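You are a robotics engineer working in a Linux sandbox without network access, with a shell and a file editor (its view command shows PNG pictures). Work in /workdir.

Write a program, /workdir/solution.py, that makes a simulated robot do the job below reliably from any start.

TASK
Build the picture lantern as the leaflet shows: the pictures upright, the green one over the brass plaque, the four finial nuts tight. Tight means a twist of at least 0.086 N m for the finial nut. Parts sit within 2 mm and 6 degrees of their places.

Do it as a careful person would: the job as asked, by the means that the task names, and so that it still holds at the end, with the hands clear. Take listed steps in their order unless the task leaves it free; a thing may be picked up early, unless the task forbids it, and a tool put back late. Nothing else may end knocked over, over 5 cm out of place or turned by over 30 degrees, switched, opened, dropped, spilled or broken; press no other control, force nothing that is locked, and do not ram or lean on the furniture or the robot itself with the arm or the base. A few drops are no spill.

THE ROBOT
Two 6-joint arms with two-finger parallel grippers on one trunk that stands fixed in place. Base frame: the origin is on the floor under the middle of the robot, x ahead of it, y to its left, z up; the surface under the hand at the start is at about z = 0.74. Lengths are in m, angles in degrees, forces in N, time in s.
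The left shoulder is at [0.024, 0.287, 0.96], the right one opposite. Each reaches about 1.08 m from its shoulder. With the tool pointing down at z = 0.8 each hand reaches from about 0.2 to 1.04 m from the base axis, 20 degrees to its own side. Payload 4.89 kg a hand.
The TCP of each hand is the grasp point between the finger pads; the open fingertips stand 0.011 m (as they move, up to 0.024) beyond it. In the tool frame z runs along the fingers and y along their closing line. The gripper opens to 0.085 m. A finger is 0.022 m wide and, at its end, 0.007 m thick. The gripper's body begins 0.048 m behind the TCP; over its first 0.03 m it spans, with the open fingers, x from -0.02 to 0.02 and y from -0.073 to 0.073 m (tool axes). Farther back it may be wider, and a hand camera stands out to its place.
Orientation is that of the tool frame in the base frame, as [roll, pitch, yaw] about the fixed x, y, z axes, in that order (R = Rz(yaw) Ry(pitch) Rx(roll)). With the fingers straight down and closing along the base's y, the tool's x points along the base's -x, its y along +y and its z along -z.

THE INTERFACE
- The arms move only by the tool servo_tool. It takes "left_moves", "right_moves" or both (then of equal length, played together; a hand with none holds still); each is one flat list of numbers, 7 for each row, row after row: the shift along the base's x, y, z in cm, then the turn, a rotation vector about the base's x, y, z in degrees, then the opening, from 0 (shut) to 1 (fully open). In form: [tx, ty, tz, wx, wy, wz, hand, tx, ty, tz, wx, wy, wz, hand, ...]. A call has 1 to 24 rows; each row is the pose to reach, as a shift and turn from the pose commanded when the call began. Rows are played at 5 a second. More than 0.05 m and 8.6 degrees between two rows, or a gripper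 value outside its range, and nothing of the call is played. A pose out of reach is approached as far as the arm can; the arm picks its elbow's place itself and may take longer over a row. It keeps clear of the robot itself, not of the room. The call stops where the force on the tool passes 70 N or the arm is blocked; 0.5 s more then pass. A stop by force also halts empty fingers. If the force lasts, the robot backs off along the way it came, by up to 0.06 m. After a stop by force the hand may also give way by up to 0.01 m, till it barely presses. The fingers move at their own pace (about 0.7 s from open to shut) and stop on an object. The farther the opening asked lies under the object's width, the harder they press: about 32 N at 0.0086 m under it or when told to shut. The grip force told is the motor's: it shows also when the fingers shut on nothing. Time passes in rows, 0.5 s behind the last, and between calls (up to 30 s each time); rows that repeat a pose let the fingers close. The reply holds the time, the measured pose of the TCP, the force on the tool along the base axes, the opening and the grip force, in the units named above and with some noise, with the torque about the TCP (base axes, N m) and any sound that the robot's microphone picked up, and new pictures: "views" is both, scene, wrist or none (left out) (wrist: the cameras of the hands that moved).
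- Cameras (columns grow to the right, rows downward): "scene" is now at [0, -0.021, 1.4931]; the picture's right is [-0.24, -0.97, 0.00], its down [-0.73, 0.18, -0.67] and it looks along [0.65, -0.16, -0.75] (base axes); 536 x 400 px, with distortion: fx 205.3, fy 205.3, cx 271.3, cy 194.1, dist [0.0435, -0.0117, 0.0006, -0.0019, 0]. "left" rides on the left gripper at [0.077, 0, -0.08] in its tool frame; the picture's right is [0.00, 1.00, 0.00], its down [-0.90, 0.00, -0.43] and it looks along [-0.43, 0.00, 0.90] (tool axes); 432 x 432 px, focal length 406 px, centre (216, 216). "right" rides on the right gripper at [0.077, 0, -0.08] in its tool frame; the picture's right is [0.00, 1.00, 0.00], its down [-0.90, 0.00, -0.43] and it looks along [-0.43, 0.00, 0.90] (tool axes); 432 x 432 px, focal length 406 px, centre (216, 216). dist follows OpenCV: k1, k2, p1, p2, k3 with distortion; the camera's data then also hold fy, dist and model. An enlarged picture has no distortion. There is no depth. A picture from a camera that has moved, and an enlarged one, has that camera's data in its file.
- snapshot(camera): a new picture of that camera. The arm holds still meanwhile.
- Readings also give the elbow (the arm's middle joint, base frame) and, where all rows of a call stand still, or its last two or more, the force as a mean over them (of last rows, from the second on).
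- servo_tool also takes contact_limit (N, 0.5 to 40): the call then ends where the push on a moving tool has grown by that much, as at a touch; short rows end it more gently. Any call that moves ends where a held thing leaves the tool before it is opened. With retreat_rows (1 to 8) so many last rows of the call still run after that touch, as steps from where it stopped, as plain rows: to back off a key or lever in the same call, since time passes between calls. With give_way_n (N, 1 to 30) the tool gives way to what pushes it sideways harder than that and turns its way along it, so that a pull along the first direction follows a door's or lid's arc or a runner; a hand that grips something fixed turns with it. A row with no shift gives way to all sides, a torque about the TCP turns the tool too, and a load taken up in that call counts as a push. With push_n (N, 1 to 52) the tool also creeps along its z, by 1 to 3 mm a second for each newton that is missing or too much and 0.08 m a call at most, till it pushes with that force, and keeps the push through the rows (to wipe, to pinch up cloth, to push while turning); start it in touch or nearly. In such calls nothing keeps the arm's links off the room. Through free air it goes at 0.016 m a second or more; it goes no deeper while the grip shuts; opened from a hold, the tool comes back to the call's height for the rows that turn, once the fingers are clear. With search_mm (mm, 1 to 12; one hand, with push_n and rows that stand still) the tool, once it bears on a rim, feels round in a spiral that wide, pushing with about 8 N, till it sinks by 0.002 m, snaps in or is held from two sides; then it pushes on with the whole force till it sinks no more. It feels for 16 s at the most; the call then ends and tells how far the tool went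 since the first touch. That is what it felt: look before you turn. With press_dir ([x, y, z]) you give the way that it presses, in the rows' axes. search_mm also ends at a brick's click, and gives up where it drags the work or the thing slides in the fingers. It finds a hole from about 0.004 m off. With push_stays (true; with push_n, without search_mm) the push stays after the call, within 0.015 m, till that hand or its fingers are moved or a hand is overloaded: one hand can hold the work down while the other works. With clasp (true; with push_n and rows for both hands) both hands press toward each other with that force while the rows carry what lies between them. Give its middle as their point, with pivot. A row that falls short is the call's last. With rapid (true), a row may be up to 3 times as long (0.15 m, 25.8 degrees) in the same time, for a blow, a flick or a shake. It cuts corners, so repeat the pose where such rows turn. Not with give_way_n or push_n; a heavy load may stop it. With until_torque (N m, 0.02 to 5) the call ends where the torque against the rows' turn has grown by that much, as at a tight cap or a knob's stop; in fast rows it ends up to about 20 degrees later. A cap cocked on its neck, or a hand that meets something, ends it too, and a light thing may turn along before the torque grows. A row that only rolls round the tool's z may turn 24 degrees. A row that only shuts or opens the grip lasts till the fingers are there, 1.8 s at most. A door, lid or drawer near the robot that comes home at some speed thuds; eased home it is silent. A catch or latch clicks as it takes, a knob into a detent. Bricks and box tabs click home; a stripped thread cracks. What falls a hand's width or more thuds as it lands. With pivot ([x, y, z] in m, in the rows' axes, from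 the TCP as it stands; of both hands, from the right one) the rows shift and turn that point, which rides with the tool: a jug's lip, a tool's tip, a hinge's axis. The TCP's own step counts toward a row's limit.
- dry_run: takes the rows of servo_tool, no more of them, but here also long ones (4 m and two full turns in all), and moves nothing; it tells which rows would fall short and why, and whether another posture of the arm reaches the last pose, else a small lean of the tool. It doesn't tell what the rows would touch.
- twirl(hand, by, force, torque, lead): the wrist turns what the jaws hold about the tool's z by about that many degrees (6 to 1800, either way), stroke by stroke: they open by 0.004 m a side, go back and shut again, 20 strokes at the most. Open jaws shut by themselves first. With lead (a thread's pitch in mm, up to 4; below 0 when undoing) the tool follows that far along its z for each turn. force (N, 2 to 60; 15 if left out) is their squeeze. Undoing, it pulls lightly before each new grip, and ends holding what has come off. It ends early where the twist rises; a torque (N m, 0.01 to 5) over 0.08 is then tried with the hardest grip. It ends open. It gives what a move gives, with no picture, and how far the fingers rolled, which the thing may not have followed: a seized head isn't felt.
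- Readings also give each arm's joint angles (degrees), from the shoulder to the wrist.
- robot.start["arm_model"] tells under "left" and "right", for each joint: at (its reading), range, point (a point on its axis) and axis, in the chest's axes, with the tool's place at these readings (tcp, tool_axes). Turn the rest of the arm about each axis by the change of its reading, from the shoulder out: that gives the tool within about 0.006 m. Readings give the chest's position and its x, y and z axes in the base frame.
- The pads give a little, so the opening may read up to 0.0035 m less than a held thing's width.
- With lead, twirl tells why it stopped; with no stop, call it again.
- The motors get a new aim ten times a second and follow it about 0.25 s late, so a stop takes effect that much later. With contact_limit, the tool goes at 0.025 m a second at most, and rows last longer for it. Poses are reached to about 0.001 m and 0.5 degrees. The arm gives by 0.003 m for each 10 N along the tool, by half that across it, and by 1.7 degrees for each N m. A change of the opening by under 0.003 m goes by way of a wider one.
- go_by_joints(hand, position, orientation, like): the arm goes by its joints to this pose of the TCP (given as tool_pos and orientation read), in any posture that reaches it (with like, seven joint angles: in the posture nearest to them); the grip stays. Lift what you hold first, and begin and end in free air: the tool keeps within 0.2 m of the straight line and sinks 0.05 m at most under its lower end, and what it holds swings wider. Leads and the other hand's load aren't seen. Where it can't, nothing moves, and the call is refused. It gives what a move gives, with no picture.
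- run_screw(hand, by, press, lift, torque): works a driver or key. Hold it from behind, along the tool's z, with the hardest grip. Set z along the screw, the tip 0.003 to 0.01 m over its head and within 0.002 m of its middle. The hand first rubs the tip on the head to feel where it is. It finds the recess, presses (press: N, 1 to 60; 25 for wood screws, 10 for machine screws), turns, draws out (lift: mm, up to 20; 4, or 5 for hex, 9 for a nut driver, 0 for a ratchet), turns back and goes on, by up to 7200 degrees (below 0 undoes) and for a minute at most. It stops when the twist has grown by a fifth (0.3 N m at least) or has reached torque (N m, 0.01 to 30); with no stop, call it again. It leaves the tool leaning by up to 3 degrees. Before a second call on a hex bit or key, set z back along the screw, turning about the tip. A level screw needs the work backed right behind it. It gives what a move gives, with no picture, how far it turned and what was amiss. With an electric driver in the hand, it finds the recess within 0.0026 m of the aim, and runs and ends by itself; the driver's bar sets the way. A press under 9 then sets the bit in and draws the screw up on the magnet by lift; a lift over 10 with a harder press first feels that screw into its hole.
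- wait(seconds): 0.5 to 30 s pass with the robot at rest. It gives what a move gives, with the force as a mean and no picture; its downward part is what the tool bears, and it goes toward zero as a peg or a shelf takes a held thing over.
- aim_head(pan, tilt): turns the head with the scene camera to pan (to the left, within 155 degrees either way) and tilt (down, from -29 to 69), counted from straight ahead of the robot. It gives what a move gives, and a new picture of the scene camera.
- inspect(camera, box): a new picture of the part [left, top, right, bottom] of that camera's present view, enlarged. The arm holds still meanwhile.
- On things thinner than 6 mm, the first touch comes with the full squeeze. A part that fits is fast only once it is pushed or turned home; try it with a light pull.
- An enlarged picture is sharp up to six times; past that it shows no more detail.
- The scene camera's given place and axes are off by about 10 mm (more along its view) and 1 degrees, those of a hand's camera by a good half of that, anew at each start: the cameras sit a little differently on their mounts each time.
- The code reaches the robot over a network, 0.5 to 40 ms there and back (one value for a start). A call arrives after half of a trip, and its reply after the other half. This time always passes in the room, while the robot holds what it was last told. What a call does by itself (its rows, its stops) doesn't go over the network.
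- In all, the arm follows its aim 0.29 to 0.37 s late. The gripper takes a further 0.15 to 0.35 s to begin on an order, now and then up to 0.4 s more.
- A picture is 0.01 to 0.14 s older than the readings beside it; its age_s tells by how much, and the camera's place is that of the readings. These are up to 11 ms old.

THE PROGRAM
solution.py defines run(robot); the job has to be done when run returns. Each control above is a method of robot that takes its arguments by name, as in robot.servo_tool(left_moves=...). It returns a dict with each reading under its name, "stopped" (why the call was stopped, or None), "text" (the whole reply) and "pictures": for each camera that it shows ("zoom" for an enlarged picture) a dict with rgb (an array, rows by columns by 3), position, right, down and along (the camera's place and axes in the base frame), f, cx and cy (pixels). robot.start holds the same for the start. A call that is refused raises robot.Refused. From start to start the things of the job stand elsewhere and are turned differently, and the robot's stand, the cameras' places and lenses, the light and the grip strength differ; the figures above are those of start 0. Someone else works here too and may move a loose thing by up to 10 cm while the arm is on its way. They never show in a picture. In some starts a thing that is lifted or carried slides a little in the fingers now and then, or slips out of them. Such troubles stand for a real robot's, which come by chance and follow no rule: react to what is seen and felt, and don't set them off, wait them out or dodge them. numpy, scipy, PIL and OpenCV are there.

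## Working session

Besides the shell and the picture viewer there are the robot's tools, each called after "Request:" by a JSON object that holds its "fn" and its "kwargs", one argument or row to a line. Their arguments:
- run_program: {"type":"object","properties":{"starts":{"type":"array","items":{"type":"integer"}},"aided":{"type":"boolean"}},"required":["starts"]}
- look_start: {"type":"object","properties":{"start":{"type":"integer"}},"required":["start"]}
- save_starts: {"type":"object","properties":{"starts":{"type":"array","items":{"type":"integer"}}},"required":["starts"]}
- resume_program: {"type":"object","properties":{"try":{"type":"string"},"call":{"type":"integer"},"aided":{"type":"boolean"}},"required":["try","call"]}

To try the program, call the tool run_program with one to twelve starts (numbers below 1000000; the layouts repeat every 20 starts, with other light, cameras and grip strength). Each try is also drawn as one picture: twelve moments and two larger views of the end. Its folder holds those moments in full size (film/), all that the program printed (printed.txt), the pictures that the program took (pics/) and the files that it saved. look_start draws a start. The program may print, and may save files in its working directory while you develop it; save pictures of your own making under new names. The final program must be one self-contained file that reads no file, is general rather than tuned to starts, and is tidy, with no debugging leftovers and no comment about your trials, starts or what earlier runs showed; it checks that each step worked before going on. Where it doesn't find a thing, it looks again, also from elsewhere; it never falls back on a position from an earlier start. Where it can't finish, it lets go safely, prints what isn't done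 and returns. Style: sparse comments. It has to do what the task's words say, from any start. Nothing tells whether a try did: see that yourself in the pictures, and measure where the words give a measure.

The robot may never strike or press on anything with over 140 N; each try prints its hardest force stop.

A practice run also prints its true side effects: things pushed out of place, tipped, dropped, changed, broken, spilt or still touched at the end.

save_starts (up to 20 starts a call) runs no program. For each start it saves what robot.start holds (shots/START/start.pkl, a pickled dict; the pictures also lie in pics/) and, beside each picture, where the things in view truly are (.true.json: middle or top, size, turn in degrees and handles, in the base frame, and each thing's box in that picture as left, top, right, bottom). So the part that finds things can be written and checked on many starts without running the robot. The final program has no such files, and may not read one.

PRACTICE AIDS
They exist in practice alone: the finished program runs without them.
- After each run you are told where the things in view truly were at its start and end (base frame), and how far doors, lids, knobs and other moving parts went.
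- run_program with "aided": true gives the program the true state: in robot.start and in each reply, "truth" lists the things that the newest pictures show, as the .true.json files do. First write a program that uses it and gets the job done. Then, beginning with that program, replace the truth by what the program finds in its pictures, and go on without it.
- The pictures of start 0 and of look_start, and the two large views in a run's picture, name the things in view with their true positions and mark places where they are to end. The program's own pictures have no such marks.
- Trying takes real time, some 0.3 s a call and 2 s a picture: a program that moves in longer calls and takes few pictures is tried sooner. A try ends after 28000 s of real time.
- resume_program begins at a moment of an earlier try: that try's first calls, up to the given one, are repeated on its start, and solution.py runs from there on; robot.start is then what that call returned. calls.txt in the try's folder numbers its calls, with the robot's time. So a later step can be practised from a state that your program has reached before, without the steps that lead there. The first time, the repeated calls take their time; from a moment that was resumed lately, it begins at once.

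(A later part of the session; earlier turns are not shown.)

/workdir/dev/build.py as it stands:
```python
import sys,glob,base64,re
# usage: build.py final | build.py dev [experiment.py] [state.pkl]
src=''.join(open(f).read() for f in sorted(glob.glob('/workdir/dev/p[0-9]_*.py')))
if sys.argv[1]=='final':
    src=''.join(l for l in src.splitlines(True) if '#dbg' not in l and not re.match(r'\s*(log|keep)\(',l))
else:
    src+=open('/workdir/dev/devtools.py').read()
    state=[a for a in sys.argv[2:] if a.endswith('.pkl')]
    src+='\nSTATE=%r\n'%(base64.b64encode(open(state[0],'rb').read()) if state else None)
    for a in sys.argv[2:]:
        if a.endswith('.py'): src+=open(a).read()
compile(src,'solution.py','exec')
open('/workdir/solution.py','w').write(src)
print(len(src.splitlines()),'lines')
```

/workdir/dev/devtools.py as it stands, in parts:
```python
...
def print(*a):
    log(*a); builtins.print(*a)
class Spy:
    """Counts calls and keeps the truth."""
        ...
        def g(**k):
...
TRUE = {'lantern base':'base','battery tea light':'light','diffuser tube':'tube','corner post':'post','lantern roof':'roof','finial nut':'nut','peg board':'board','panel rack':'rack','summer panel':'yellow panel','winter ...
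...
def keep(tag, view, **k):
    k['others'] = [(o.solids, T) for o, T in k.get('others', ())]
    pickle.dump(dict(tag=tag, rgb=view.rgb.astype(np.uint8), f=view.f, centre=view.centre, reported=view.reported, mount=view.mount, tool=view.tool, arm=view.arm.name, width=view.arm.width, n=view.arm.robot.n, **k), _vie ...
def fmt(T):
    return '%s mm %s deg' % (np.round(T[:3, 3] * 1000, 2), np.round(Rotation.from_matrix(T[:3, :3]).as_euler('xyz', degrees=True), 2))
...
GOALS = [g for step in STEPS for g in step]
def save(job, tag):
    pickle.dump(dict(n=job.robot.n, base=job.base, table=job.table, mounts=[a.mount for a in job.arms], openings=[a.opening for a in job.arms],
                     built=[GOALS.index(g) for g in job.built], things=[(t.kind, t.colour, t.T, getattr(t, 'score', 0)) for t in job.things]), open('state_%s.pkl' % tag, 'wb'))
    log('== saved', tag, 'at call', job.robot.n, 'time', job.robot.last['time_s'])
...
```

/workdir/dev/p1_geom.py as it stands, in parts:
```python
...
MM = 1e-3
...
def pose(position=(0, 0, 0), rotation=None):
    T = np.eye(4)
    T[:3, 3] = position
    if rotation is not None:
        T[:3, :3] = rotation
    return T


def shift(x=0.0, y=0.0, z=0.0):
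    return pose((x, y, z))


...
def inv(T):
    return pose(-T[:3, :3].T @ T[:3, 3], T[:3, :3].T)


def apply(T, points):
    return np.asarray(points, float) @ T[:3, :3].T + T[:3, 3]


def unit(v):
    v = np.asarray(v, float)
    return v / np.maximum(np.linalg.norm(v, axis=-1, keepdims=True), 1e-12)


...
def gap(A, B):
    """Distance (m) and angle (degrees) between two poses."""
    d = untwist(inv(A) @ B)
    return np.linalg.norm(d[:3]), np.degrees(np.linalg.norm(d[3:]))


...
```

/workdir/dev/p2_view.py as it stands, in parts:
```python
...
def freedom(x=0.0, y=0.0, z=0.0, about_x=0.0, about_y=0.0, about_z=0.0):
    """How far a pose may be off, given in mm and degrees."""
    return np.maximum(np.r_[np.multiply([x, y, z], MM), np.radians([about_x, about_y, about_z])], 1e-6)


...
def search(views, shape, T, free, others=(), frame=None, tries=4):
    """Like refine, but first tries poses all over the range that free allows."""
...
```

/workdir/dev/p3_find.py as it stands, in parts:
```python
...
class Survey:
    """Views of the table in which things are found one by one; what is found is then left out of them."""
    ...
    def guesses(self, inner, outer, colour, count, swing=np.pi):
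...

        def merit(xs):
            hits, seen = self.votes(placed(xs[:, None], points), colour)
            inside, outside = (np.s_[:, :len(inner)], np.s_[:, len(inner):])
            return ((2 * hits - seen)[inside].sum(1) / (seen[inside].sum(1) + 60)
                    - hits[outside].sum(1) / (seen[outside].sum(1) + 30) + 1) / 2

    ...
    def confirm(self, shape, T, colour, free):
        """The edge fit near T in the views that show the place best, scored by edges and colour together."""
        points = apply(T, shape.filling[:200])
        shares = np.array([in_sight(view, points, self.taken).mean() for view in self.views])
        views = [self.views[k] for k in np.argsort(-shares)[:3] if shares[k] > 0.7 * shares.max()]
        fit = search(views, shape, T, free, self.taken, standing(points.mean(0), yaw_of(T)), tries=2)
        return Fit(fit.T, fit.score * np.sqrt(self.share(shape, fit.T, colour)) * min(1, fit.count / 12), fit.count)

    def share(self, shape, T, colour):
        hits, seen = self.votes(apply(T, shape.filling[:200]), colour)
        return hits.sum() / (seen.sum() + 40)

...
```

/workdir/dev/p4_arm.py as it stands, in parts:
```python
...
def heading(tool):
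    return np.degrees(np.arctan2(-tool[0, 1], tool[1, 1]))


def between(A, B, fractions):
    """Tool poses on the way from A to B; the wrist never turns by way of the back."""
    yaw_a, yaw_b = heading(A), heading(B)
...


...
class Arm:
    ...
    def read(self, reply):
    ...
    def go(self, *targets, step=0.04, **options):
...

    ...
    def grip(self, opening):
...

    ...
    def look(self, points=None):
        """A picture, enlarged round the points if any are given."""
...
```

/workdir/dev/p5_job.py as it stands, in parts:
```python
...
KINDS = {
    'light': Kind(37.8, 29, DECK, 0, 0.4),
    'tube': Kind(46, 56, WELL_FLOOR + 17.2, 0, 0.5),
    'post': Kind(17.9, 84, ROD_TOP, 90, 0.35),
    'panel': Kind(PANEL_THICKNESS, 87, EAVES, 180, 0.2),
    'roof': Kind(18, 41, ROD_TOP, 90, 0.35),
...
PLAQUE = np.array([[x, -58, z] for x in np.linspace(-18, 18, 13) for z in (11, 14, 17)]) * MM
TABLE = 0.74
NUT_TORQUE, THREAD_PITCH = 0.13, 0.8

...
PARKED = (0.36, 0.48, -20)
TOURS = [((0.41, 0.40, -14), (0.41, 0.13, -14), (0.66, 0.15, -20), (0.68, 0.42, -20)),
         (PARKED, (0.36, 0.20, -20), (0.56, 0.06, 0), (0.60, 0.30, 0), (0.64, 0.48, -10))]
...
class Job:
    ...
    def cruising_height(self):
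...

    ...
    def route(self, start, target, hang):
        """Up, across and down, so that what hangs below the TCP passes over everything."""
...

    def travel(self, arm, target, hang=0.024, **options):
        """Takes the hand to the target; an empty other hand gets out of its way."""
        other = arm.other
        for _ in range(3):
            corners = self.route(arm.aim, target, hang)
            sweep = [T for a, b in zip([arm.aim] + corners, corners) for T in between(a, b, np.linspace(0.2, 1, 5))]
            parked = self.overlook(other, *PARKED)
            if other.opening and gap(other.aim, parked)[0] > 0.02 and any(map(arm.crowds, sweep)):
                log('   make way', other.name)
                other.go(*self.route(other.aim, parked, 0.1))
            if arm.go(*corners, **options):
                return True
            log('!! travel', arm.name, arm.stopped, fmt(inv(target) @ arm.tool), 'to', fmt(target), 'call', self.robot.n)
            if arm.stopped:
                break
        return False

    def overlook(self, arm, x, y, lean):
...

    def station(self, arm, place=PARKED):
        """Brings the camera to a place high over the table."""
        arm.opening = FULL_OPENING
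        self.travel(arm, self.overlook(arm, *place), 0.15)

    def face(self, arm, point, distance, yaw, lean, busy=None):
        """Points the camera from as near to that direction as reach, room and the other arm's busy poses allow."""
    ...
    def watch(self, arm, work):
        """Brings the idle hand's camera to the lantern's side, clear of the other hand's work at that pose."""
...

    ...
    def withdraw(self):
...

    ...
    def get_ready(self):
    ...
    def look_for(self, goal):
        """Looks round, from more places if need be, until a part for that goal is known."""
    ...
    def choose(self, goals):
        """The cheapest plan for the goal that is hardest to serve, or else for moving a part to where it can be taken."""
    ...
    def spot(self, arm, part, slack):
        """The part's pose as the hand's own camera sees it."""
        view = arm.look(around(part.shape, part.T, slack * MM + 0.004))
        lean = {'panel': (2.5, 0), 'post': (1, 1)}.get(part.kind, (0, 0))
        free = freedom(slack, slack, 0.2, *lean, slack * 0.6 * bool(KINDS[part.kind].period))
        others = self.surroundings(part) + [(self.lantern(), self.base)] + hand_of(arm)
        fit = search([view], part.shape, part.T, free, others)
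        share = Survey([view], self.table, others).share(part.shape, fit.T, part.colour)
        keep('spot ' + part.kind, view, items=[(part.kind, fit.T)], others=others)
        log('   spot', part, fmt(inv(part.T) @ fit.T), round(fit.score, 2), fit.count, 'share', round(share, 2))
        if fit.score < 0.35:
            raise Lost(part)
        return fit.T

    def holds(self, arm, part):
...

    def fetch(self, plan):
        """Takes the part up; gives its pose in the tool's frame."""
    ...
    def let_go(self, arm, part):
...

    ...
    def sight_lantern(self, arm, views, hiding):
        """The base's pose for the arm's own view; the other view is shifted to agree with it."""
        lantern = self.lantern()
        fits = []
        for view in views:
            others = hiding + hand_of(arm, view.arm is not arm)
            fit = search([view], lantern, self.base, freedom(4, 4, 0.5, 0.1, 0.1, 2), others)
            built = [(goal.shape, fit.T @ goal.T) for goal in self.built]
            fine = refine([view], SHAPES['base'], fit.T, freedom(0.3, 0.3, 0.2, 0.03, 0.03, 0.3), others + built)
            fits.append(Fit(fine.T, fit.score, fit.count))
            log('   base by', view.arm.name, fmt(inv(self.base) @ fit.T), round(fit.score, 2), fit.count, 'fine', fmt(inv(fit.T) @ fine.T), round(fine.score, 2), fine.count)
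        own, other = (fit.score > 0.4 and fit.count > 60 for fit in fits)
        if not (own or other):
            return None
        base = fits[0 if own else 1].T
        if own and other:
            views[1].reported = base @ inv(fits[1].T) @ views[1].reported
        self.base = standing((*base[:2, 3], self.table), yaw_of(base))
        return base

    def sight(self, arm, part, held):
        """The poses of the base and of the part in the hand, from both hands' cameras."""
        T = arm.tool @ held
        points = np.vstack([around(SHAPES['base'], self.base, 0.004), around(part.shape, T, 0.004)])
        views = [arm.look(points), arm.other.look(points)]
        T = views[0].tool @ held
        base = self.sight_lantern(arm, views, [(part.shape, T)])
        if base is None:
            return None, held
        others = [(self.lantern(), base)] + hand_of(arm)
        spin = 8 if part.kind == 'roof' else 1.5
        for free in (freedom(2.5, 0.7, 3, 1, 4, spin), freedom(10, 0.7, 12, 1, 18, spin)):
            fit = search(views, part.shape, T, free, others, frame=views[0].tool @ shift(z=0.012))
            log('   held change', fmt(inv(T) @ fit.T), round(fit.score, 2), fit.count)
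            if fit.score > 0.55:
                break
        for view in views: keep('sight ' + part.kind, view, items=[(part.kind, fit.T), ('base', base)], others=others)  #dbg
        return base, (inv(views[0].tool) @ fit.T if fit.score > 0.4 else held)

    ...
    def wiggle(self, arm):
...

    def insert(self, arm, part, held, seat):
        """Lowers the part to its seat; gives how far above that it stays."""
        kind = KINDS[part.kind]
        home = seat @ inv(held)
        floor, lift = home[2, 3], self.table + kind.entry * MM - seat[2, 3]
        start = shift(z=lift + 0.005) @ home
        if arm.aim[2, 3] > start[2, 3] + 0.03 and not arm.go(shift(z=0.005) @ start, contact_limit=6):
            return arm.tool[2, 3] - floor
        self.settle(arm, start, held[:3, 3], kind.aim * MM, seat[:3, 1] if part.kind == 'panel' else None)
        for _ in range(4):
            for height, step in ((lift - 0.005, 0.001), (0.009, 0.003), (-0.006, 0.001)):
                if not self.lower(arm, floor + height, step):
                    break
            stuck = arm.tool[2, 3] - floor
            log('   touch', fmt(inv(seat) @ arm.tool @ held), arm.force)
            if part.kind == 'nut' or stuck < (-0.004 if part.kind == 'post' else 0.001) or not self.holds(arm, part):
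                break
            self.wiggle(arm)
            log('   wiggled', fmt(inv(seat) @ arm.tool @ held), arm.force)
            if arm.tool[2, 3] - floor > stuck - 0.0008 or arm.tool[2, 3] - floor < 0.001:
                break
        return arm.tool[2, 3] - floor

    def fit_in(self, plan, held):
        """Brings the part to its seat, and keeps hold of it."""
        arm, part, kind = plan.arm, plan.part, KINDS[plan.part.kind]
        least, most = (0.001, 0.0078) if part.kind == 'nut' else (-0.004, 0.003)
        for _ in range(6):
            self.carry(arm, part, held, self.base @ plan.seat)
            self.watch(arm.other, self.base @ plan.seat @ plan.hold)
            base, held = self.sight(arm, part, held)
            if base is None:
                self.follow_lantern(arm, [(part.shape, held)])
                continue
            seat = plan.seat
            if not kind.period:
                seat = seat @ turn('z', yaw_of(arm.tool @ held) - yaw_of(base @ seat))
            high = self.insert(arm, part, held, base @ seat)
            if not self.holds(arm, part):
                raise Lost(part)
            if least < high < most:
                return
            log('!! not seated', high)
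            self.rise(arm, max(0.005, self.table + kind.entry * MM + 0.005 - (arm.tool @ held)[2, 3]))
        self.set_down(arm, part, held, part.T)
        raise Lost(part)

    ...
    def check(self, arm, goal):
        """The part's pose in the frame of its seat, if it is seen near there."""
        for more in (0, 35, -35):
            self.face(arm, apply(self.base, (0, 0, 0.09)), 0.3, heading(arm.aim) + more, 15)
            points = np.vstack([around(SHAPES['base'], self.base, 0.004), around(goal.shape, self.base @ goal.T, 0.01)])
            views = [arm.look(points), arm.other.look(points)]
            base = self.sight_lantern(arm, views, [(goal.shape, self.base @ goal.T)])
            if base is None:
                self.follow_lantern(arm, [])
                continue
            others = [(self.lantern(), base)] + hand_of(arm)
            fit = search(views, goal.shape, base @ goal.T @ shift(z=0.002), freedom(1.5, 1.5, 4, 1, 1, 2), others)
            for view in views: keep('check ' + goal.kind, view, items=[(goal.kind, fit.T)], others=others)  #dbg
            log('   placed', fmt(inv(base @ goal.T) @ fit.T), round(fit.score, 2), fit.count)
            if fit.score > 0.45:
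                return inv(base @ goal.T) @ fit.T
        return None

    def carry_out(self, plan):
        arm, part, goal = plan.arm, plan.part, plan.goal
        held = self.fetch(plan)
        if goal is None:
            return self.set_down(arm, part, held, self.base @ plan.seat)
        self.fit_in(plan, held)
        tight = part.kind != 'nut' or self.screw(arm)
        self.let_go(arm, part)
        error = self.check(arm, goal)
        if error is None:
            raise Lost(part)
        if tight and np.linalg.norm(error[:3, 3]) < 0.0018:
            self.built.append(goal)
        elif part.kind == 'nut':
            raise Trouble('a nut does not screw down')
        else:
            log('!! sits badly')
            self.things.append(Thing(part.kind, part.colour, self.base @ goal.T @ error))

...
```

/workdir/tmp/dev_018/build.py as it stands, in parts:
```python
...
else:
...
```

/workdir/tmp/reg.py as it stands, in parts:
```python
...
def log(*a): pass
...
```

```bash
cd /workdir && cp -r dev tmp/dev_020 && python3 - <<'E'
import re
p='dev/p5_job.py'; s=open(p).read()
def rep(a,b,n=1):
    global s
    assert s.count(a)==n,(a,s.count(a))
    s=s.replace(a,b)

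rep('''    def travel(self, arm, target, hang=0.024, **options):
        """Takes the hand to the target; an empty other hand gets out of its way."""
        other = arm.other
        for _ in range(3):
            corners = self.route(arm.aim, target, hang)
            sweep = [T for a, b in zip([arm.aim] + corners, corners) for T in between(a, b, np.linspace(0.2, 1, 5))]
            parked = self.overlook(other, *PARKED)
            if other.opening and gap(other.aim, parked)[0] > 0.02 and any(map(arm.crowds, sweep)):
                log('   make way', other.name)
                other.go(*self.route(other.aim, parked, 0.1))
            if arm.go(*corners, **options):
                return True
            log('!! travel', arm.name, arm.stopped, fmt(inv(target) @ arm.tool), 'to', fmt(target), 'call', self.robot.n)
            if arm.stopped:
                break
        return False
''','''    def travel(self, arm, target, hang=0.024, polite=True, **options):
        """Takes the hand to the target; an empty other hand gets out of its way."""
        other, parked = arm.other, self.overlook(arm.other, *PARKED)
        for attempt in range(3):
            corners = self.route(arm.aim, target, hang)
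            sweep = [T for a, b in zip([arm.aim] + corners, corners) for T in between(a, b, np.linspace(0.2, 1, 5))]
            if polite and other.opening and gap(other.aim, parked)[0] > 0.02 and any(map(arm.crowds, sweep)):
                log('   make way', other.name)
                self.travel(other, parked, polite=False)
            if arm.go(*corners, **options):
                return True
            log('!! travel', arm.name, arm.stopped, fmt(inv(target) @ arm.tool), 'to', fmt(target), 'call', self.robot.n)
            if arm.stopped:
                break
            if attempt < 2 and arm.aim[2, 3] > self.cruising_height() + hang - 0.02:
                arm.go(pose(0.05 * unit((arm.shoulder - arm.aim[:3, 3]) * (1, 1, 0))) @ arm.aim, **options)
        return False
''')
rep("self.travel(arm, self.overlook(arm, *place), 0.15)","self.travel(arm, self.overlook(arm, *place))")

rep('''        share = Survey([view], self.table, others).share(part.shape, fit.T, part.colour)
''','')
rep(", fit.count, 'share', round(share, 2))",", fit.count)")

rep('''            fit = search([view], lantern, self.base, freedom(4, 4, 0.5, 0.1, 0.1, 2), others)
''','''            fit = search([view], lantern, self.base, freedom(4, 4, 0.5, 0.1, 0.1, 2), others)
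            if fit.score < 0.6:
                wider = search([view], lantern, self.base, freedom(12, 12, 0.5, 0.1, 0.1, 10), others)
                fit = wider if wider.score > fit.score + 0.1 else fit
''')
rep('''        spin = 8 if part.kind == 'roof' else 1.5
        for free in (freedom(2.5, 0.7, 3, 1, 4, spin), freedom(10, 0.7, 12, 1, 18, spin)):
''','''        spin = 8 if part.kind == 'roof' else 1.5
        tilt = (0.1, 0.2) if part.kind == 'nut' else (1, 4)
        for free in (freedom(2.5, 0.7, 4, *tilt, spin), freedom(10, 0.7, 12, tilt[0], 18, spin)):
''')
rep('''            if part.kind == 'nut' or stuck < (-0.004 if part.kind == 'post' else 0.001) or not self.holds(arm, part):
                break
            self.wiggle(arm)
            log('   wiggled', fmt(inv(seat) @ arm.tool @ held), arm.force)
            if arm.tool[2, 3] - floor > stuck - 0.0008 or arm.tool[2, 3] - floor < 0.001:
                break
''','''            deep = NUT_RESTS if part.kind == 'nut' else 0.001
            if stuck < (-0.004 if part.kind == 'post' else deep) or not self.holds(arm, part):
                break
            self.wiggle(arm)
            log('   wiggled', fmt(inv(seat) @ arm.tool @ held), arm.force)
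            if not deep < arm.tool[2, 3] - floor < stuck - 0.0008:
                break
''')
rep("NUT_TORQUE, THREAD_PITCH = 0.13, 0.8","NUT_TORQUE, THREAD_PITCH, NUT_RESTS = 0.13, 0.8, 0.0065")
rep("least, most = (0.001, 0.0078) if part.kind == 'nut' else (-0.004, 0.003)","least, most = (0.001, NUT_RESTS + 0.0005) if part.kind == 'nut' else (-0.004, 0.003)")

rep('''        """The part's pose in the frame of its seat, if it is seen near there."""
        for more in (0, 35, -35):
            self.face(arm, apply(self.base, (0, 0, 0.09)), 0.3, heading(arm.aim) + more, 15)
''','''        """The part's pose in the frame of its seat, if it is seen near there."""
        error, start = None, heading(arm.aim)
        for more in (0, 40, -40):
            self.face(arm, apply(self.base, (0, 0, 0.09)), 0.3, start + more, 15)
            self.watch(arm.other, arm.aim)
''')
rep('''            if fit.score > 0.45:
                return inv(base @ goal.T) @ fit.T
        return None
''','''            if fit.score > 0.45:
                error = inv(base @ goal.T) @ fit.T
                if np.linalg.norm(error[:3, 3]) < SEATED:
                    break
        return error
''')
rep("TABLE = 0.74\n","TABLE, SEATED = 0.74, 0.0016\n")
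rep("if tight and np.linalg.norm(error[:3, 3]) < 0.0018:","if tight and np.linalg.norm(error[:3, 3]) < SEATED:")
open(p,'w').write(s)

p='dev/p3_find.py'; s=open(p).read()
rep('''        def merit(xs):
            hits, seen = self.votes''','''        def merit(xs):
            if len(xs) > 600:
                return np.r_[merit(xs[:600]), merit(xs[600:])]
            hits, seen = self.votes''')
open(p,'w').write(s)
E
python3 - <<'E'
import glob,re
import numpy as np
Z={}
for r in sorted(glob.glob('/workdir/runs/020_*')):
    cur=None
    for l in open(r+'/log.txt'):
        if l.startswith('PLAN'): cur=l.split()[1] if l.split()[2]!='panel' else 'panel'
        m=re.match(r'\s+placed \[(.*?)\] mm \[(.*?)\] deg (\S+)',l)
        if m: Z.setdefault(cur,[]).append(np.r_[np.array(m[1].split(),float),float(m[3])])
for k,v in Z.items():
    v=np.array(v); print(k,len(v),'norm',np.round(np.sort(np.linalg.norm(v[:,:3],axis=1))[-5:],2),'z',np.round([v[:,2].min(),v[:,2].mean(),v[:,2].max()],2),'score',v[:,3].min())
E
cd /workdir; python3 tmp/reg.py 020_start116:8-26 020_start110; grep -n -E 'STOCK|LOST|Stopped|TRUTH' runs/020_start116/log.txt | cut -c1-900
```

```text
light 9 norm [0.32 0.37 0.44 0.53 0.59] z [-0.08  0.06  0.24] score 0.62
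tube 8 norm [0.59 0.67 0.77 0.92 0.93] z [-0.39 -0.26 -0.1 ] score 0.84
post 30 norm [0.65 0.68 0.7  0.74 1.94] z [-0.51 -0.12  1.65] score 0.68
panel 24 norm [0.79 0.81 0.83 0.99 1.16] z [-0.39  0.11  0.37] score 0.72
roof 6 norm [0.42 0.49 0.55 0.74 0.84] z [-0.49 -0.14  0.18] score 0.63
nut 22 norm [0.58 0.67 0.79 0.94 3.01] z [-1.25 -0.16  0.84] score 0.77
020_start116 17 12s [np.float32(0.85), 0.63] blue panel 0.60(3) nut 0.63(142)
020_start110 18 5s [np.float32(0.78), np.float32(0.77)] 
peak MB 507.97265625
20:STOCK 17 base [603.33 117.92 740.09] mm [   0.      0.   -112.44] deg leaflet 0.76 [0.922 0.143]; roof 0.77 [ 0.474 -0.172]; rack 0.70 [0.609 0.38 ]; yellow panel 0.77 [0.617 0.46 ]; blue panel 0.61 [0.611 0.405]; green panel 0.72 [0.608 0.355]; orange panel 0.67 [0.603 0.302]; board 0.75 [ 0.661 -0.138]; post 0.66 [ 0.659 -0.206]; post 0.69 [ 0.66  -0.161]; post 0.72 [ 0.662 -0.116]; post 0.68 [ 0.663 -0.071]; light 0.48 [ 0.383 -0.006]; nut 0.69 [0.578 0.519]; nut 0.68 [0.71 0.33]; nut 0.62 [0.51  0.324]; nut 0.61 [0.614 0.225]
39:!! LOST tube call 74
40:TRUTH base [0.602, 0.118, 0.799] y-112 t0; light [0.604, 0.118, 0.774] y-158 t0; tube [0.348, 0.102, 0.77] y-82 t0; post [0.663, -0.07, 0.792] y-92 t0; post [0.661, -0.115, 0.792] y-92 t0; post [0.66, -0.16, 0.792] y-92 t0; post [0.658, -0.205, 0.792] y-92 t0; green panel [0.606, 0.353, 0.786] y-5 t2; yellow panel [0.616, 0.457, 0.786] y-5 t2; orange panel [0.602, 0.301, 0.786] y-5 t2; blue panel [0.611, 0.408, 0.786] y-5 t2; roof [0.474, -0.171, 0.76] y139 t0; nut [0.614, 0.225, 0.752] y-47 t0; nut [0.509, 0.324, 0.752] y109 t0; nut [0.71, 0.33, 0.752] y-165 t0; nut [0.577, 0.519, 0.752] y67 t0
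42:STOCK 16 base [603.45 118.05 740.09] mm [   0.      0.   -112.45] deg leaflet 0.76 [0.922 0.143]; roof 0.78 [ 0.474 -0.171]; rack 0.70 [0.609 0.38 ]; yellow panel 0.76 [0.617 0.46 ]; blue panel 0.60 [0.611 0.406]; green panel 0.70 [0.607 0.355]; orange panel 0.69 [0.602 0.302]; board 0.74 [ 0.661 -0.138]; post 0.63 [ 0.659 -0.206]; post 0.66 [ 0.66  -0.161]; post 0.69 [ 0.662 -0.116]; post 0.68 [ 0.663 -0.071]; nut 0.70 [0.578 0.519]; nut 0.66 [0.71 0.33]; nut 0.64 [0.51  0.324]; nut 0.61 [0.614 0.225]
44:STOCK 16 base [603.33 117.83 740.09] mm [   0.      0.   -112.46] deg leaflet 0.61 [0.923 0.142]; roof 0.75 [ 0.474 -0.172]; rack 0.58 [0.609 0.38 ]; orange panel 0.69 [0.602 0.302]; green panel 0.69 [0.607 0.354]; blue panel 0.61 [0.611 0.405]; yellow panel 0.77 [0.616 0.459]; board 0.73 [ 0.661 -0.138]; post 0.70 [ 0.663 -0.071]; post 0.69 [ 0.662 -0.116]; post 0.69 [ 0.66  -0.161]; post 0.64 [ 0.659 -0.206]; nut 0.71 [0.578 0.519]; nut 0.70 [0.71 0.33]; nut 0.67 [0.51  0.324]; nut 0.62 [0.614 0.225]
45:Stopped: no tube was found.
46:TRUTH base [0.602, 0.118, 0.799] y-112 t0; light [0.604, 0.118, 0.774] y-158 t0; tube [0.348, 0.102, 0.77] y-82 t0; post [0.663, -0.07, 0.792] y-92 t0; post [0.661, -0.115, 0.792] y-92 t0; post [0.66, -0.16, 0.792] y-92 t0; post [0.658, -0.205, 0.792] y-92 t0; green panel [0.606, 0.353, 0.786] y-5 t2; yellow panel [0.616, 0.457, 0.786] y-5 t2; orange panel [0.602, 0.301, 0.786] y-5 t2; blue panel [0.611, 0.408, 0.786] y-5 t2; roof [0.474, -0.171, 0.76] y139 t0; nut [0.614, 0.225, 0.752] y-47 t0; nut [0.509, 0.324, 0.752] y109 t0; nut [0.71, 0.33, 0.752] y-165 t0; nut [0.577, 0.519, 0.752] y67 t0
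```

```bash
cd /workdir && cat > dev/e_drop.py <<'E'


def run(robot):
    robot = Spy(robot)
    job = Job(robot)
    rng = np.random.default_rng(int(abs(robot.start['left_tool_pos'][0] * 1e4)))
    job.get_ready()
    save(job, 'ready')
    first = [0, 0, 2, 2, 6, 6, 10][rng.integers(7)]
    log('first', first)
    down = []
    for k, goal in enumerate(GOALS):
        if goal.kind == 'nut' and k > 12 and first < 10: break
        if first < 6 and k in (5, 9): continue
        for attempt in range(3):
            plan = job.choose([goal])
            if plan is None or plan.goal is None:
                log('!! no plan', goal); break
            try:
                log('PLAN', plan.part, plan.arm.name)
                if k < first:
                    job.carry_out(plan); break
                arm, part = plan.arm, plan.part
                held = job.fetch(plan)
                mode = rng.choice(list('AAABC' if first < 10 else 'ABCC'))
                over = shift(z=job.cruising_height() - (job.base @ plan.seat)[2, 3]) @ job.base @ plan.seat @ inv(held)
                up = shift(z=over[2, 3] - arm.aim[2, 3]) @ arm.aim
                f = rng.uniform(0.1, 1)
                where = between(arm.aim, up, [f])[0] if mode == 'A' else between(up, over, [f if mode == 'B' else 1])[0]
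                where = shift(*rng.normal(size=2) * 0.002) @ where
                job.travel(arm, where, KINDS[part.kind].grip * MM if mode != 'A' else -1)
                arm.grip(arm.width + 0.008)
                robot.wait(seconds=1.5)
                log('DROP', part, mode, round(f, 2), 'from', np.round((arm.tool @ held)[:3, 3], 3))
                arm.go(shift(z=0.06) @ arm.aim)
                known = [(t.kind, t.colour, t.T) for t in job.things]
                truth = {}
                def note():
                    for t in robot.truth: truth[(t['name'], tuple(np.round(t['centre'], 2)))] = t
                job.withdraw()
                views = []
                for a in job.arms:
                    for stop in TOURS[0]:
                        job.station(a, stop); views.append(a.look()); note()
                    job.station(a)
                robot.snapshot(camera='scene'); note()
                mine = [t for t in truth.values() if TRUE.get(t['name']) == str(part)
                        and not any(str(o) == str(part) and np.linalg.norm(o.T[:2, 3] - t['centre'][:2]) < 0.006 for o in job.things)
                        and not any(str(g) == str(part) and np.linalg.norm((job.base @ g.T)[:2, 3] - t['centre'][:2]) < 0.004 for g in job.built)
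                        and not any(n == t['name'] and np.linalg.norm(np.subtract(c, t['centre'])) < 0.003 for n, c in down)]
                info = dict(case=k, part=(part.kind, part.colour), mode=mode, known=known, base=job.base, built=[GOALS.index(g) for g in job.built], table=job.table, truth=list(truth.values()), mine=mine, down=list(down))
                for v in views: keep('tour', v, **info)
                log('   LANDED', [(t['centre'], t['yaw'], t['tilt']) for t in mine])
                if mine:
                    c = np.array(mine[0]['centre']); down.append((mine[0]['name'], c))
                    a = job.arms[int(c[1] < 0)]
                    if c[2] > 0.7:
                        for yaw, lean in ((-55, 15), (0, -15), (55, 15)):
                            job.face(a, c, 0.3, yaw, lean)
                            keep('close', a.look(c + 0.075 * np.vstack([np.eye(3), -np.eye(3)])), **info)
                        job.station(a)
                break
            except Lost as lost:
                log('!! LOST', lost)
                job.let_go(plan.arm, plan.part)
                try: job.look_for(goal)
                except Trouble as t: log('!! trouble', t); break
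    job.withdraw()
E
python3 dev/build.py dev dev/e_drop.py
```

```text
1590 lines
```

Request:
{"fn": "run_program", "kwargs": {
  "starts": [123,125,126,127,128,129,130,131],
  "aided": true
}}

```text
start 123: the program ran to its end; ended at 996 s after 513 calls; force stops 0; side effects: none; picture: runs/021_start123/film.png
truly, at the start (base frame, m): lantern base middle [0.69, -0.014, 0.799], turned 88.0 degrees; battery tea light middle [0.536, -0.03, 0.758], turned -147.0 degrees; diffuser tube middle [0.649, -0.371, 0.77], turned -135.0 degrees; corner post middle [0.839, -0.255, 0.792], turned -100.0 degrees; corner post middle [0.831, -0.299, 0.792], turned -100.0 degrees; corner post middle [0.823, -0.343, 0.792], turned -100.0 degrees; corner post middle [0.815, -0.388, 0.792], turned -100.0 degrees; spring panel middle [0.654, 0.158, 0.786], turned -6.0 degrees; summer panel middle [0.664, 0.261, 0.786], turned -6.0 degrees; autumn panel middle [0.649, 0.106, 0.786], turned -6.0 degrees; winter panel middle [0.66, 0.212, 0.786], turned -6.0 degrees; lantern roof middle [0.635, -0.232, 0.76], turned -157.0 degrees; finial nut middle [0.78, -0.144, 0.752], turned 108.0 degrees; finial nut middle [0.764, 0.284, 0.752], turned 57.0 degrees; finial nut middle [0.531, 0.129, 0.752], turned -119.0 degrees; finial nut middle [0.705, 0.421, 0.752], turned 65.0 degrees
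truly, at the end (base frame, m): lantern base middle [0.69, -0.014, 0.799], turned 88.0 degrees; battery tea light middle [0.531, 0.001, 0.758], turned -144.0 degrees; diffuser tube middle [0.649, -0.368, 0.77], turned -138.0 degrees; corner post middle [0.785, -0.251, 0.749], turned 113.0 degrees; corner post middle [0.831, -0.299, 0.792], turned -100.0 degrees; corner post middle [0.703, -0.11, 0.749], turned -115.0 degrees; corner post middle [0.584, -0.042, 0.749], turned -147.0 degrees; spring panel middle [0.658, 0.165, 0.786], turned -2.0 degrees; summer panel middle [0.663, 0.226, 0.766], turned -2.0 degrees; autumn panel middle [0.658, 0.116, 0.766], turned -10.0 degrees; lantern roof middle [0.689, -0.014, 0.784], turned 178.0 degrees; finial nut middle [0.78, -0.144, 0.752], turned 108.0 degrees; finial nut middle [0.617, 0.042, 0.749], turned 65.0 degrees; finial nut middle [0.531, 0.129, 0.752], turned -119.0 degrees; finial nut middle [0.705, 0.308, 0.752], turned 73.0 degrees

start 125: the program ran to its end; ended at 935 s after 505 calls; force stops 0; side effects: none; picture: runs/021_start125/film.png
truly, at the start (base frame, m): lantern base middle [0.74, -0.042, 0.799], turned -85.0 degrees; battery tea light middle [0.695, 0.071, 0.758], turned 163.0 degrees; diffuser tube middle [0.56, -0.025, 0.77], turned -73.0 degrees; corner post middle [0.776, -0.22, 0.792], turned -66.0 degrees; corner post middle [0.794, -0.262, 0.792], turned -66.0 degrees; corner post middle [0.813, -0.303, 0.792], turned -66.0 degrees; corner post middle [0.831, -0.344, 0.792], turned -66.0 degrees; spring panel middle [0.824, 0.14, 0.786], turned -11.0 degrees; summer panel middle [0.844, 0.243, 0.786], turned -11.0 degrees; autumn panel middle [0.814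, 0.089, 0.786], turned -11.0 degrees; winter panel middle [0.834, 0.194, 0.786], turned -11.0 degrees; lantern roof middle [0.486, -0.184, 0.76], turned -13.0 degrees; finial nut middle [0.735, 0.29, 0.752], turned -139.0 degrees; finial nut middle [0.827, -0.138, 0.752], turned 168.0 degrees; finial nut middle [0.681, 0.2, 0.752], turned -96.0 degrees; finial nut middle [0.485, 0.055, 0.752], turned 153.0 degrees
truly, at the end (base frame, m): lantern base middle [0.74, -0.042, 0.799], turned -85.0 degrees; battery tea light middle [0.682, 0.052, 0.758], turned 160.0 degrees; diffuser tube middle [0.561, -0.025, 0.77], turned -79.0 degrees; corner post middle [0.833, -0.205, 0.753], turned 24.0 degrees; corner post middle [0.794, -0.261, 0.792], turned -67.0 degrees; corner post middle [0.859, -0.261, 0.753], turned 24.0 degrees; corner post middle [0.8, -0.163, 0.784], turned -26.0 degrees; spring panel middle [0.825, 0.144, 0.786], turned -11.0 degrees; summer panel middle [0.824, 0.18, 0.783], turned -11.0 degrees; autumn panel middle [0.818, 0.116, 0.793], turned -11.0 degrees; winter panel middle [0.831, 0.196, 0.786], turned -11.0 degrees; lantern roof middle [0.484, -0.182, 0.76], turned -12.0 degrees; finial nut middle [0.735, 0.29, 0.752], turned -139.0 degrees; finial nut middle [0.681, 0.2, 0.752], turned -96.0 degrees; finial nut middle [0.487, 0.057, 0.752], turned 165.0 degrees

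start 126: the program ran to its end; ended at 1032 s after 548 calls; force stops 0; side effects: none; picture: runs/021_start126/film.png
truly, at the start (base frame, m): lantern base middle [0.717, -0.027, 0.799], turned -96.0 degrees; battery tea light middle [0.621, 0.077, 0.758], turned -152.0 degrees; diffuser tube middle [0.597, -0.049, 0.77], turned 11.0 degrees; corner post middle [0.811, -0.251, 0.792], turned -63.0 degrees; corner post middle [0.831, -0.291, 0.792], turned -63.0 degrees; corner post middle [0.852, -0.331, 0.792], turned -63.0 degrees; corner post middle [0.872, -0.372, 0.792], turned -63.0 degrees; spring panel middle [0.711, 0.202, 0.786], turned -8.0 degrees; summer panel middle [0.726, 0.305, 0.786], turned -8.0 degrees; autumn panel middle [0.703, 0.15, 0.786], turned -8.0 degrees; winter panel middle [0.719, 0.256, 0.786], turned -8.0 degrees; lantern roof middle [0.567, -0.178, 0.76], turned 178.0 degrees; finial nut middle [0.468, 0.085, 0.752], turned -162.0 degrees; finial nut middle [0.635, 0.204, 0.752], turned -129.0 degrees; finial nut middle [0.763, 0.404, 0.752], turned 76.0 degrees; finial nut middle [0.815, 0.236, 0.752], turned 48.0 degrees
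truly, at the end (base frame, m): lantern base middle [0.717, -0.027, 0.799], turned -96.0 degrees; battery tea light middle [0.621, 0.076, 0.758], turned -147.0 degrees; diffuser tube middle [0.592, -0.049, 0.77], turned 3.0 degrees; corner post middle [0.811, -0.251, 0.792], turned -63.0 degrees; corner post middle [0.885, -0.272, 0.754], turned -72.0 degrees; corner post middle [0.791, -0.335, 0.754], turned -154.0 degrees; corner post middle [0.819, -0.187, 0.784], turned -76.0 degrees; spring panel middle [0.711, 0.204, 0.786], turned -8.0 degrees; summer panel middle [0.726, 0.309, 0.786], turned -8.0 degrees; autumn panel middle [0.705, 0.154, 0.786], turned -8.0 degrees; winter panel middle [0.721, 0.281, 0.793], turned -8.0 degrees; lantern roof middle [0.568, -0.177, 0.76], turned 178.0 degrees; finial nut middle [0.468, 0.078, 0.752], turned -172.0 degrees; finial nut middle [0.651, 0.179, 0.749], turned -151.0 degrees; finial nut middle [0.763, 0.404, 0.752], turned 76.0 degrees; finial nut middle [0.815, 0.236, 0.752], turned 48.0 degrees

start 127: the program ran to its end; ended at 902 s after 476 calls; force stops 0; side effects: none; picture: runs/021_start127/film.png
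truly, at the start (base frame, m): lantern base middle [0.611, 0.1, 0.799], turned -82.0 degrees; battery tea light middle [0.555, 0.346, 0.758], turned 131.0 degrees; diffuser tube middle [0.501, 0.23, 0.77], turned -12.0 degrees; corner post middle [0.784, -0.095, 0.792], turned -91.0 degrees; corner post middle [0.784, -0.14, 0.792], turned -91.0 degrees; corner post middle [0.783, -0.185, 0.792], turned -91.0 degrees; corner post middle [0.782, -0.23, 0.792], turned -91.0 degrees; spring panel middle [0.662, 0.349, 0.786], turned 0.0 degrees; summer panel middle [0.661, 0.453, 0.786], turned 0.0 degrees; autumn panel middle [0.662, 0.297, 0.786], turned 0.0 degrees; winter panel middle [0.662, 0.404, 0.786], turned 0.0 degrees; lantern roof middle [0.565, -0.1, 0.76], turned -47.0 degrees; finial nut middle [0.727, 0.513, 0.752], turned 33.0 degrees; finial nut middle [0.602, 0.407, 0.752], turned 173.0 degrees; finial nut middle [0.54, 0.488, 0.752], turned -150.0 degrees; finial nut middle [0.57, 0.258, 0.752], turned -89.0 degrees
truly, at the end (base frame, m): lantern base middle [0.611, 0.1, 0.799], turned -82.0 degrees; diffuser tube middle [0.612, 0.1, 0.79], turned 3.0 degrees; corner post middle [0.567, 0.133, 0.8], turned -172.0 degrees; corner post middle [0.578, 0.055, 0.8], turned -82.0 degrees; spring panel middle [0.663, 0.372, 0.795], turned 0.0 degrees; summer panel middle [0.661, 0.429, 0.793], turned 0.0 degrees; autumn panel middle [0.647, 0.178, 0.78], turned -39.0 degrees; winter panel middle [0.663, 0.4, 0.786], turned 0.0 degrees; lantern roof middle [0.614, 0.098, 0.879], turned -81.0 degrees; finial nut middle [0.727, 0.513, 0.752], turned 33.0 degrees; finial nut middle [0.611, 0.368, 0.752], turned 163.0 degrees; finial nut middle [0.54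, 0.488, 0.752], turned -150.0 degrees; finial nut middle [0.661, 0.068, 0.877], turned -81.0 degrees

start 128: the program ran to its end; ended at 1051 s after 555 calls; force stops 0; side effects: none; picture: runs/021_start128/film.png
truly, at the start (base frame, m): lantern base middle [0.571, 0.008, 0.799], turned 152.0 degrees; battery tea light middle [0.406, -0.056, 0.758], turned 160.0 degrees; diffuser tube middle [0.569, -0.341, 0.77], turned 46.0 degrees; corner post middle [0.693, -0.167, 0.792], turned -90.0 degrees; corner post middle [0.693, -0.212, 0.792], turned -90.0 degrees; corner post middle [0.693, -0.257, 0.792], turned -90.0 degrees; corner post middle [0.692, -0.302, 0.792], turned -90.0 degrees; spring panel middle [0.578, 0.231, 0.786], turned -4.0 degrees; summer panel middle [0.584, 0.335, 0.786], turned -4.0 degrees; autumn panel middle [0.575, 0.18, 0.786], turned -4.0 degrees; winter panel middle [0.581, 0.286, 0.786], turned -4.0 degrees; lantern roof middle [0.521, -0.18, 0.76], turned -145.0 degrees; finial nut middle [0.709, 0.032, 0.752], turned -93.0 degrees; finial nut middle [0.707, 0.267, 0.752], turned -139.0 degrees; finial nut middle [0.699, -0.052, 0.752], turned 104.0 degrees; finial nut middle [0.487, 0.28, 0.752], turned 44.0 degrees
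truly, at the end (base frame, m): lantern base middle [0.571, 0.008, 0.799], turned 152.0 degrees; battery tea light middle [0.383, -0.11, 0.758], turned -146.0 degrees; diffuser tube middle [0.57, -0.34, 0.77], turned 53.0 degrees; corner post middle [0.7, -0.114, 0.754], turned 90.0 degrees; corner post middle [0.752, -0.225, 0.753], turned -1.0 degrees; corner post middle [0.633, -0.255, 0.753], turned 180.0 degrees; corner post middle [0.692, -0.302, 0.792], turned -90.0 degrees; spring panel middle [0.578, 0.231, 0.786], turned -4.0 degrees; summer panel middle [0.584, 0.335, 0.786], turned -4.0 degrees; autumn panel middle [0.562, 0.116, 0.754], turned -5.0 degrees; winter panel middle [0.582, 0.296, 0.797], turned -4.0 degrees; lantern roof middle [0.518, -0.179, 0.76], turned -145.0 degrees; finial nut middle [0.706, 0.263, 0.752], turned -139.0 degrees; finial nut middle [0.699, -0.052, 0.752], turned 104.0 degrees; finial nut middle [0.413, 0.148, 0.749], turned -53.0 degrees

start 129: the program ran to its end; ended at 1050 s after 558 calls; force stops 0; side effects: none; picture: runs/021_start129/film.png
truly, at the start (base frame, m): lantern base middle [0.551, 0.02, 0.799], turned -20.0 degrees; battery tea light middle [0.539, -0.278, 0.758], turned 65.0 degrees; diffuser tube middle [0.554, 0.218, 0.77], turned 71.0 degrees; corner post middle [0.704, -0.068, 0.792], turned -95.0 degrees; corner post middle [0.7, -0.112, 0.792], turned -95.0 degrees; corner post middle [0.696, -0.157, 0.792], turned -95.0 degrees; corner post middle [0.692, -0.202, 0.792], turned -95.0 degrees; spring panel middle [0.64, 0.293, 0.786], turned 0.0 degrees; summer panel middle [0.639, 0.397, 0.786], turned 0.0 degrees; autumn panel middle [0.641, 0.241, 0.786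], turned 0.0 degrees; winter panel middle [0.64, 0.348, 0.786], turned 0.0 degrees; lantern roof middle [0.588, -0.159, 0.76], turned 96.0 degrees; finial nut middle [0.469, 0.394, 0.752], turned -50.0 degrees; finial nut middle [0.68, 0.173, 0.752], turned 130.0 degrees; panel rack middle [0.64, 0.321, 0.752], turned -90.0 degrees; peg board middle [0.698, -0.135, 0.755], turned -95.0 degrees
truly, at the end (base frame, m): lantern base middle [0.551, 0.02, 0.799], turned -20.0 degrees; battery tea light middle [0.534, -0.281, 0.758], turned 63.0 degrees; diffuser tube middle [0.552, 0.02, 0.79], turned 61.0 degrees; corner post middle [0.661, -0.11, 0.752], turned 0.0 degrees; corner post middle [0.7, -0.112, 0.792], turned -95.0 degrees; corner post middle [0.643, -0.209, 0.749], turned 165.0 degrees; corner post middle [0.599, -0.115, 0.765], turned -86.0 degrees; spring panel middle [0.637, 0.301, 0.786], turned 4.0 degrees; summer panel middle [0.631, 0.405, 0.786], turned 4.0 degrees; autumn panel middle [0.595, 0.111, 0.752], turned -5.0 degrees; winter panel middle [0.326, 0.126, 0.742], turned -65.0 degrees; lantern roof middle [0.583, -0.158, 0.769], turned 96.0 degrees; finial nut middle [0.537, 0.312, 0.752], turned -29.0 degrees; finial nut middle [0.469, 0.394, 0.752], turned -50.0 degrees; finial nut middle [0.681, 0.173, 0.752], turned 145.0 degrees

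start 130: the program ran to its end; ended at 943 s after 481 calls; force stops 0; side effects: none; picture: runs/021_start130/film.png
truly, at the start (base frame, m): lantern base middle [0.695, -0.007, 0.799], turned -75.0 degrees; battery tea light middle [0.741, -0.319, 0.758], turned -29.0 degrees; diffuser tube middle [0.825, 0.067, 0.77], turned -95.0 degrees; corner post middle [0.819, -0.134, 0.792], turned -71.0 degrees; corner post middle [0.834, -0.176, 0.792], turned -71.0 degrees; corner post middle [0.849, -0.218, 0.792], turned -71.0 degrees; corner post middle [0.864, -0.261, 0.792], turned -71.0 degrees; spring panel middle [0.715, 0.245, 0.786], turned -10.0 degrees; summer panel middle [0.734, 0.347, 0.786], turned -10.0 degrees; autumn panel middle [0.706, 0.193, 0.786], turned -10.0 degrees; winter panel middle [0.725, 0.298, 0.786], turned -10.0 degrees; lantern roof middle [0.555, -0.19, 0.76], turned 26.0 degrees; finial nut middle [0.735, 0.104, 0.752], turned -135.0 degrees; finial nut middle [0.797, 0.123, 0.752], turned -80.0 degrees; finial nut middle [0.545, 0.221, 0.752], turned 79.0 degrees; finial nut middle [0.619, 0.203, 0.752], turned 52.0 degrees
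truly, at the end (base frame, m): lantern base middle [0.696, -0.007, 0.799], turned -75.0 degrees; diffuser tube middle [0.696, -0.007, 0.79], turned -73.0 degrees; corner post middle [0.668, -0.056, 0.8], turned -75.0 degrees; corner post middle [0.647, 0.021, 0.8], turned 14.0 degrees; corner post middle [0.746, -0.035, 0.8], turned 15.0 degrees; corner post middle [0.724, 0.043, 0.8], turned -74.0 degrees; spring panel middle [0.658, -0.018, 0.801], turned -75.0 degrees; summer panel middle [0.707, -0.046, 0.801], turned 15.0 degrees; autumn panel middle [0.736, 0.003, 0.801], turned -75.0 degrees; winter panel middle [0.686, 0.032, 0.801], turned 15.0 degrees; lantern roof middle [0.555, -0.187, 0.76], turned 26.0 degrees; finial nut middle [0.738, 0.104, 0.752], turned -124.0 degrees; finial nut middle [0.745, -0.035, 0.867], turned 87.0 degrees; finial nut middle [0.616, 0.207, 0.752], turned 52.0 degrees

start 131: the program ran to its end; ended at 951 s after 507 calls; force stops 0; side effects: none; picture: runs/021_start131/film.png
truly, at the start (base frame, m): lantern base middle [0.616, 0.004, 0.799], turned -139.0 degrees; battery tea light middle [0.598, -0.125, 0.758], turned -86.0 degrees; diffuser tube middle [0.674, -0.143, 0.77], turned 49.0 degrees; corner post middle [0.605, -0.253, 0.792], turned -80.0 degrees; corner post middle [0.613, -0.297, 0.792], turned -80.0 degrees; corner post middle [0.621, -0.342, 0.792], turned -80.0 degrees; corner post middle [0.629, -0.386, 0.792], turned -80.0 degrees; spring panel middle [0.623, 0.181, 0.786], turned 8.0 degrees; summer panel middle [0.608, 0.284, 0.786], turned 8.0 degrees; autumn panel middle [0.631, 0.129, 0.786], turned 8.0 degrees; winter panel middle [0.616, 0.235, 0.786],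 turned 8.0 degrees; lantern roof middle [0.463, -0.236, 0.76], turned 38.0 degrees; finial nut middle [0.645, 0.383, 0.752], turned 79.0 degrees; finial nut middle [0.44, 0.027, 0.752], turned 150.0 degrees; finial nut middle [0.501, -0.049, 0.752], turned 69.0 degrees; finial nut middle [0.537, 0.245, 0.752], turned 109.0 degrees
truly, at the end (base frame, m): lantern base middle [0.616, 0.005, 0.799], turned -139.0 degrees; diffuser tube middle [0.617, 0.004, 0.79], turned 91.0 degrees; corner post middle [0.56, 0.008, 0.8], turned -49.0 degrees; corner post middle [0.621, 0.06, 0.8], turned 41.0 degrees; corner post middle [0.612, -0.053, 0.8], turned 41.0 degrees; corner post middle [0.673, 0.0, 0.8], turned -49.0 degrees; spring panel middle [0.591, 0.034, 0.801], turned 41.0 degrees; summer panel middle [0.586, -0.023, 0.801], turned -49.0 degrees; autumn panel middle [0.643, -0.026, 0.801], turned 41.0 degrees; winter panel middle [0.647, 0.03, 0.801], turned -49.0 degrees; lantern roof middle [0.463, -0.236, 0.76], turned 38.0 degrees; finial nut middle [0.647, 0.374, 0.752], turned 67.0 degrees; finial nut middle [0.62, 0.06, 0.867], turned -162.0 degrees; finial nut middle [0.478, -0.107, 0.749], turned 128.0 degrees; finial nut middle [0.535, 0.234, 0.752], turned 106.0 degrees
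```

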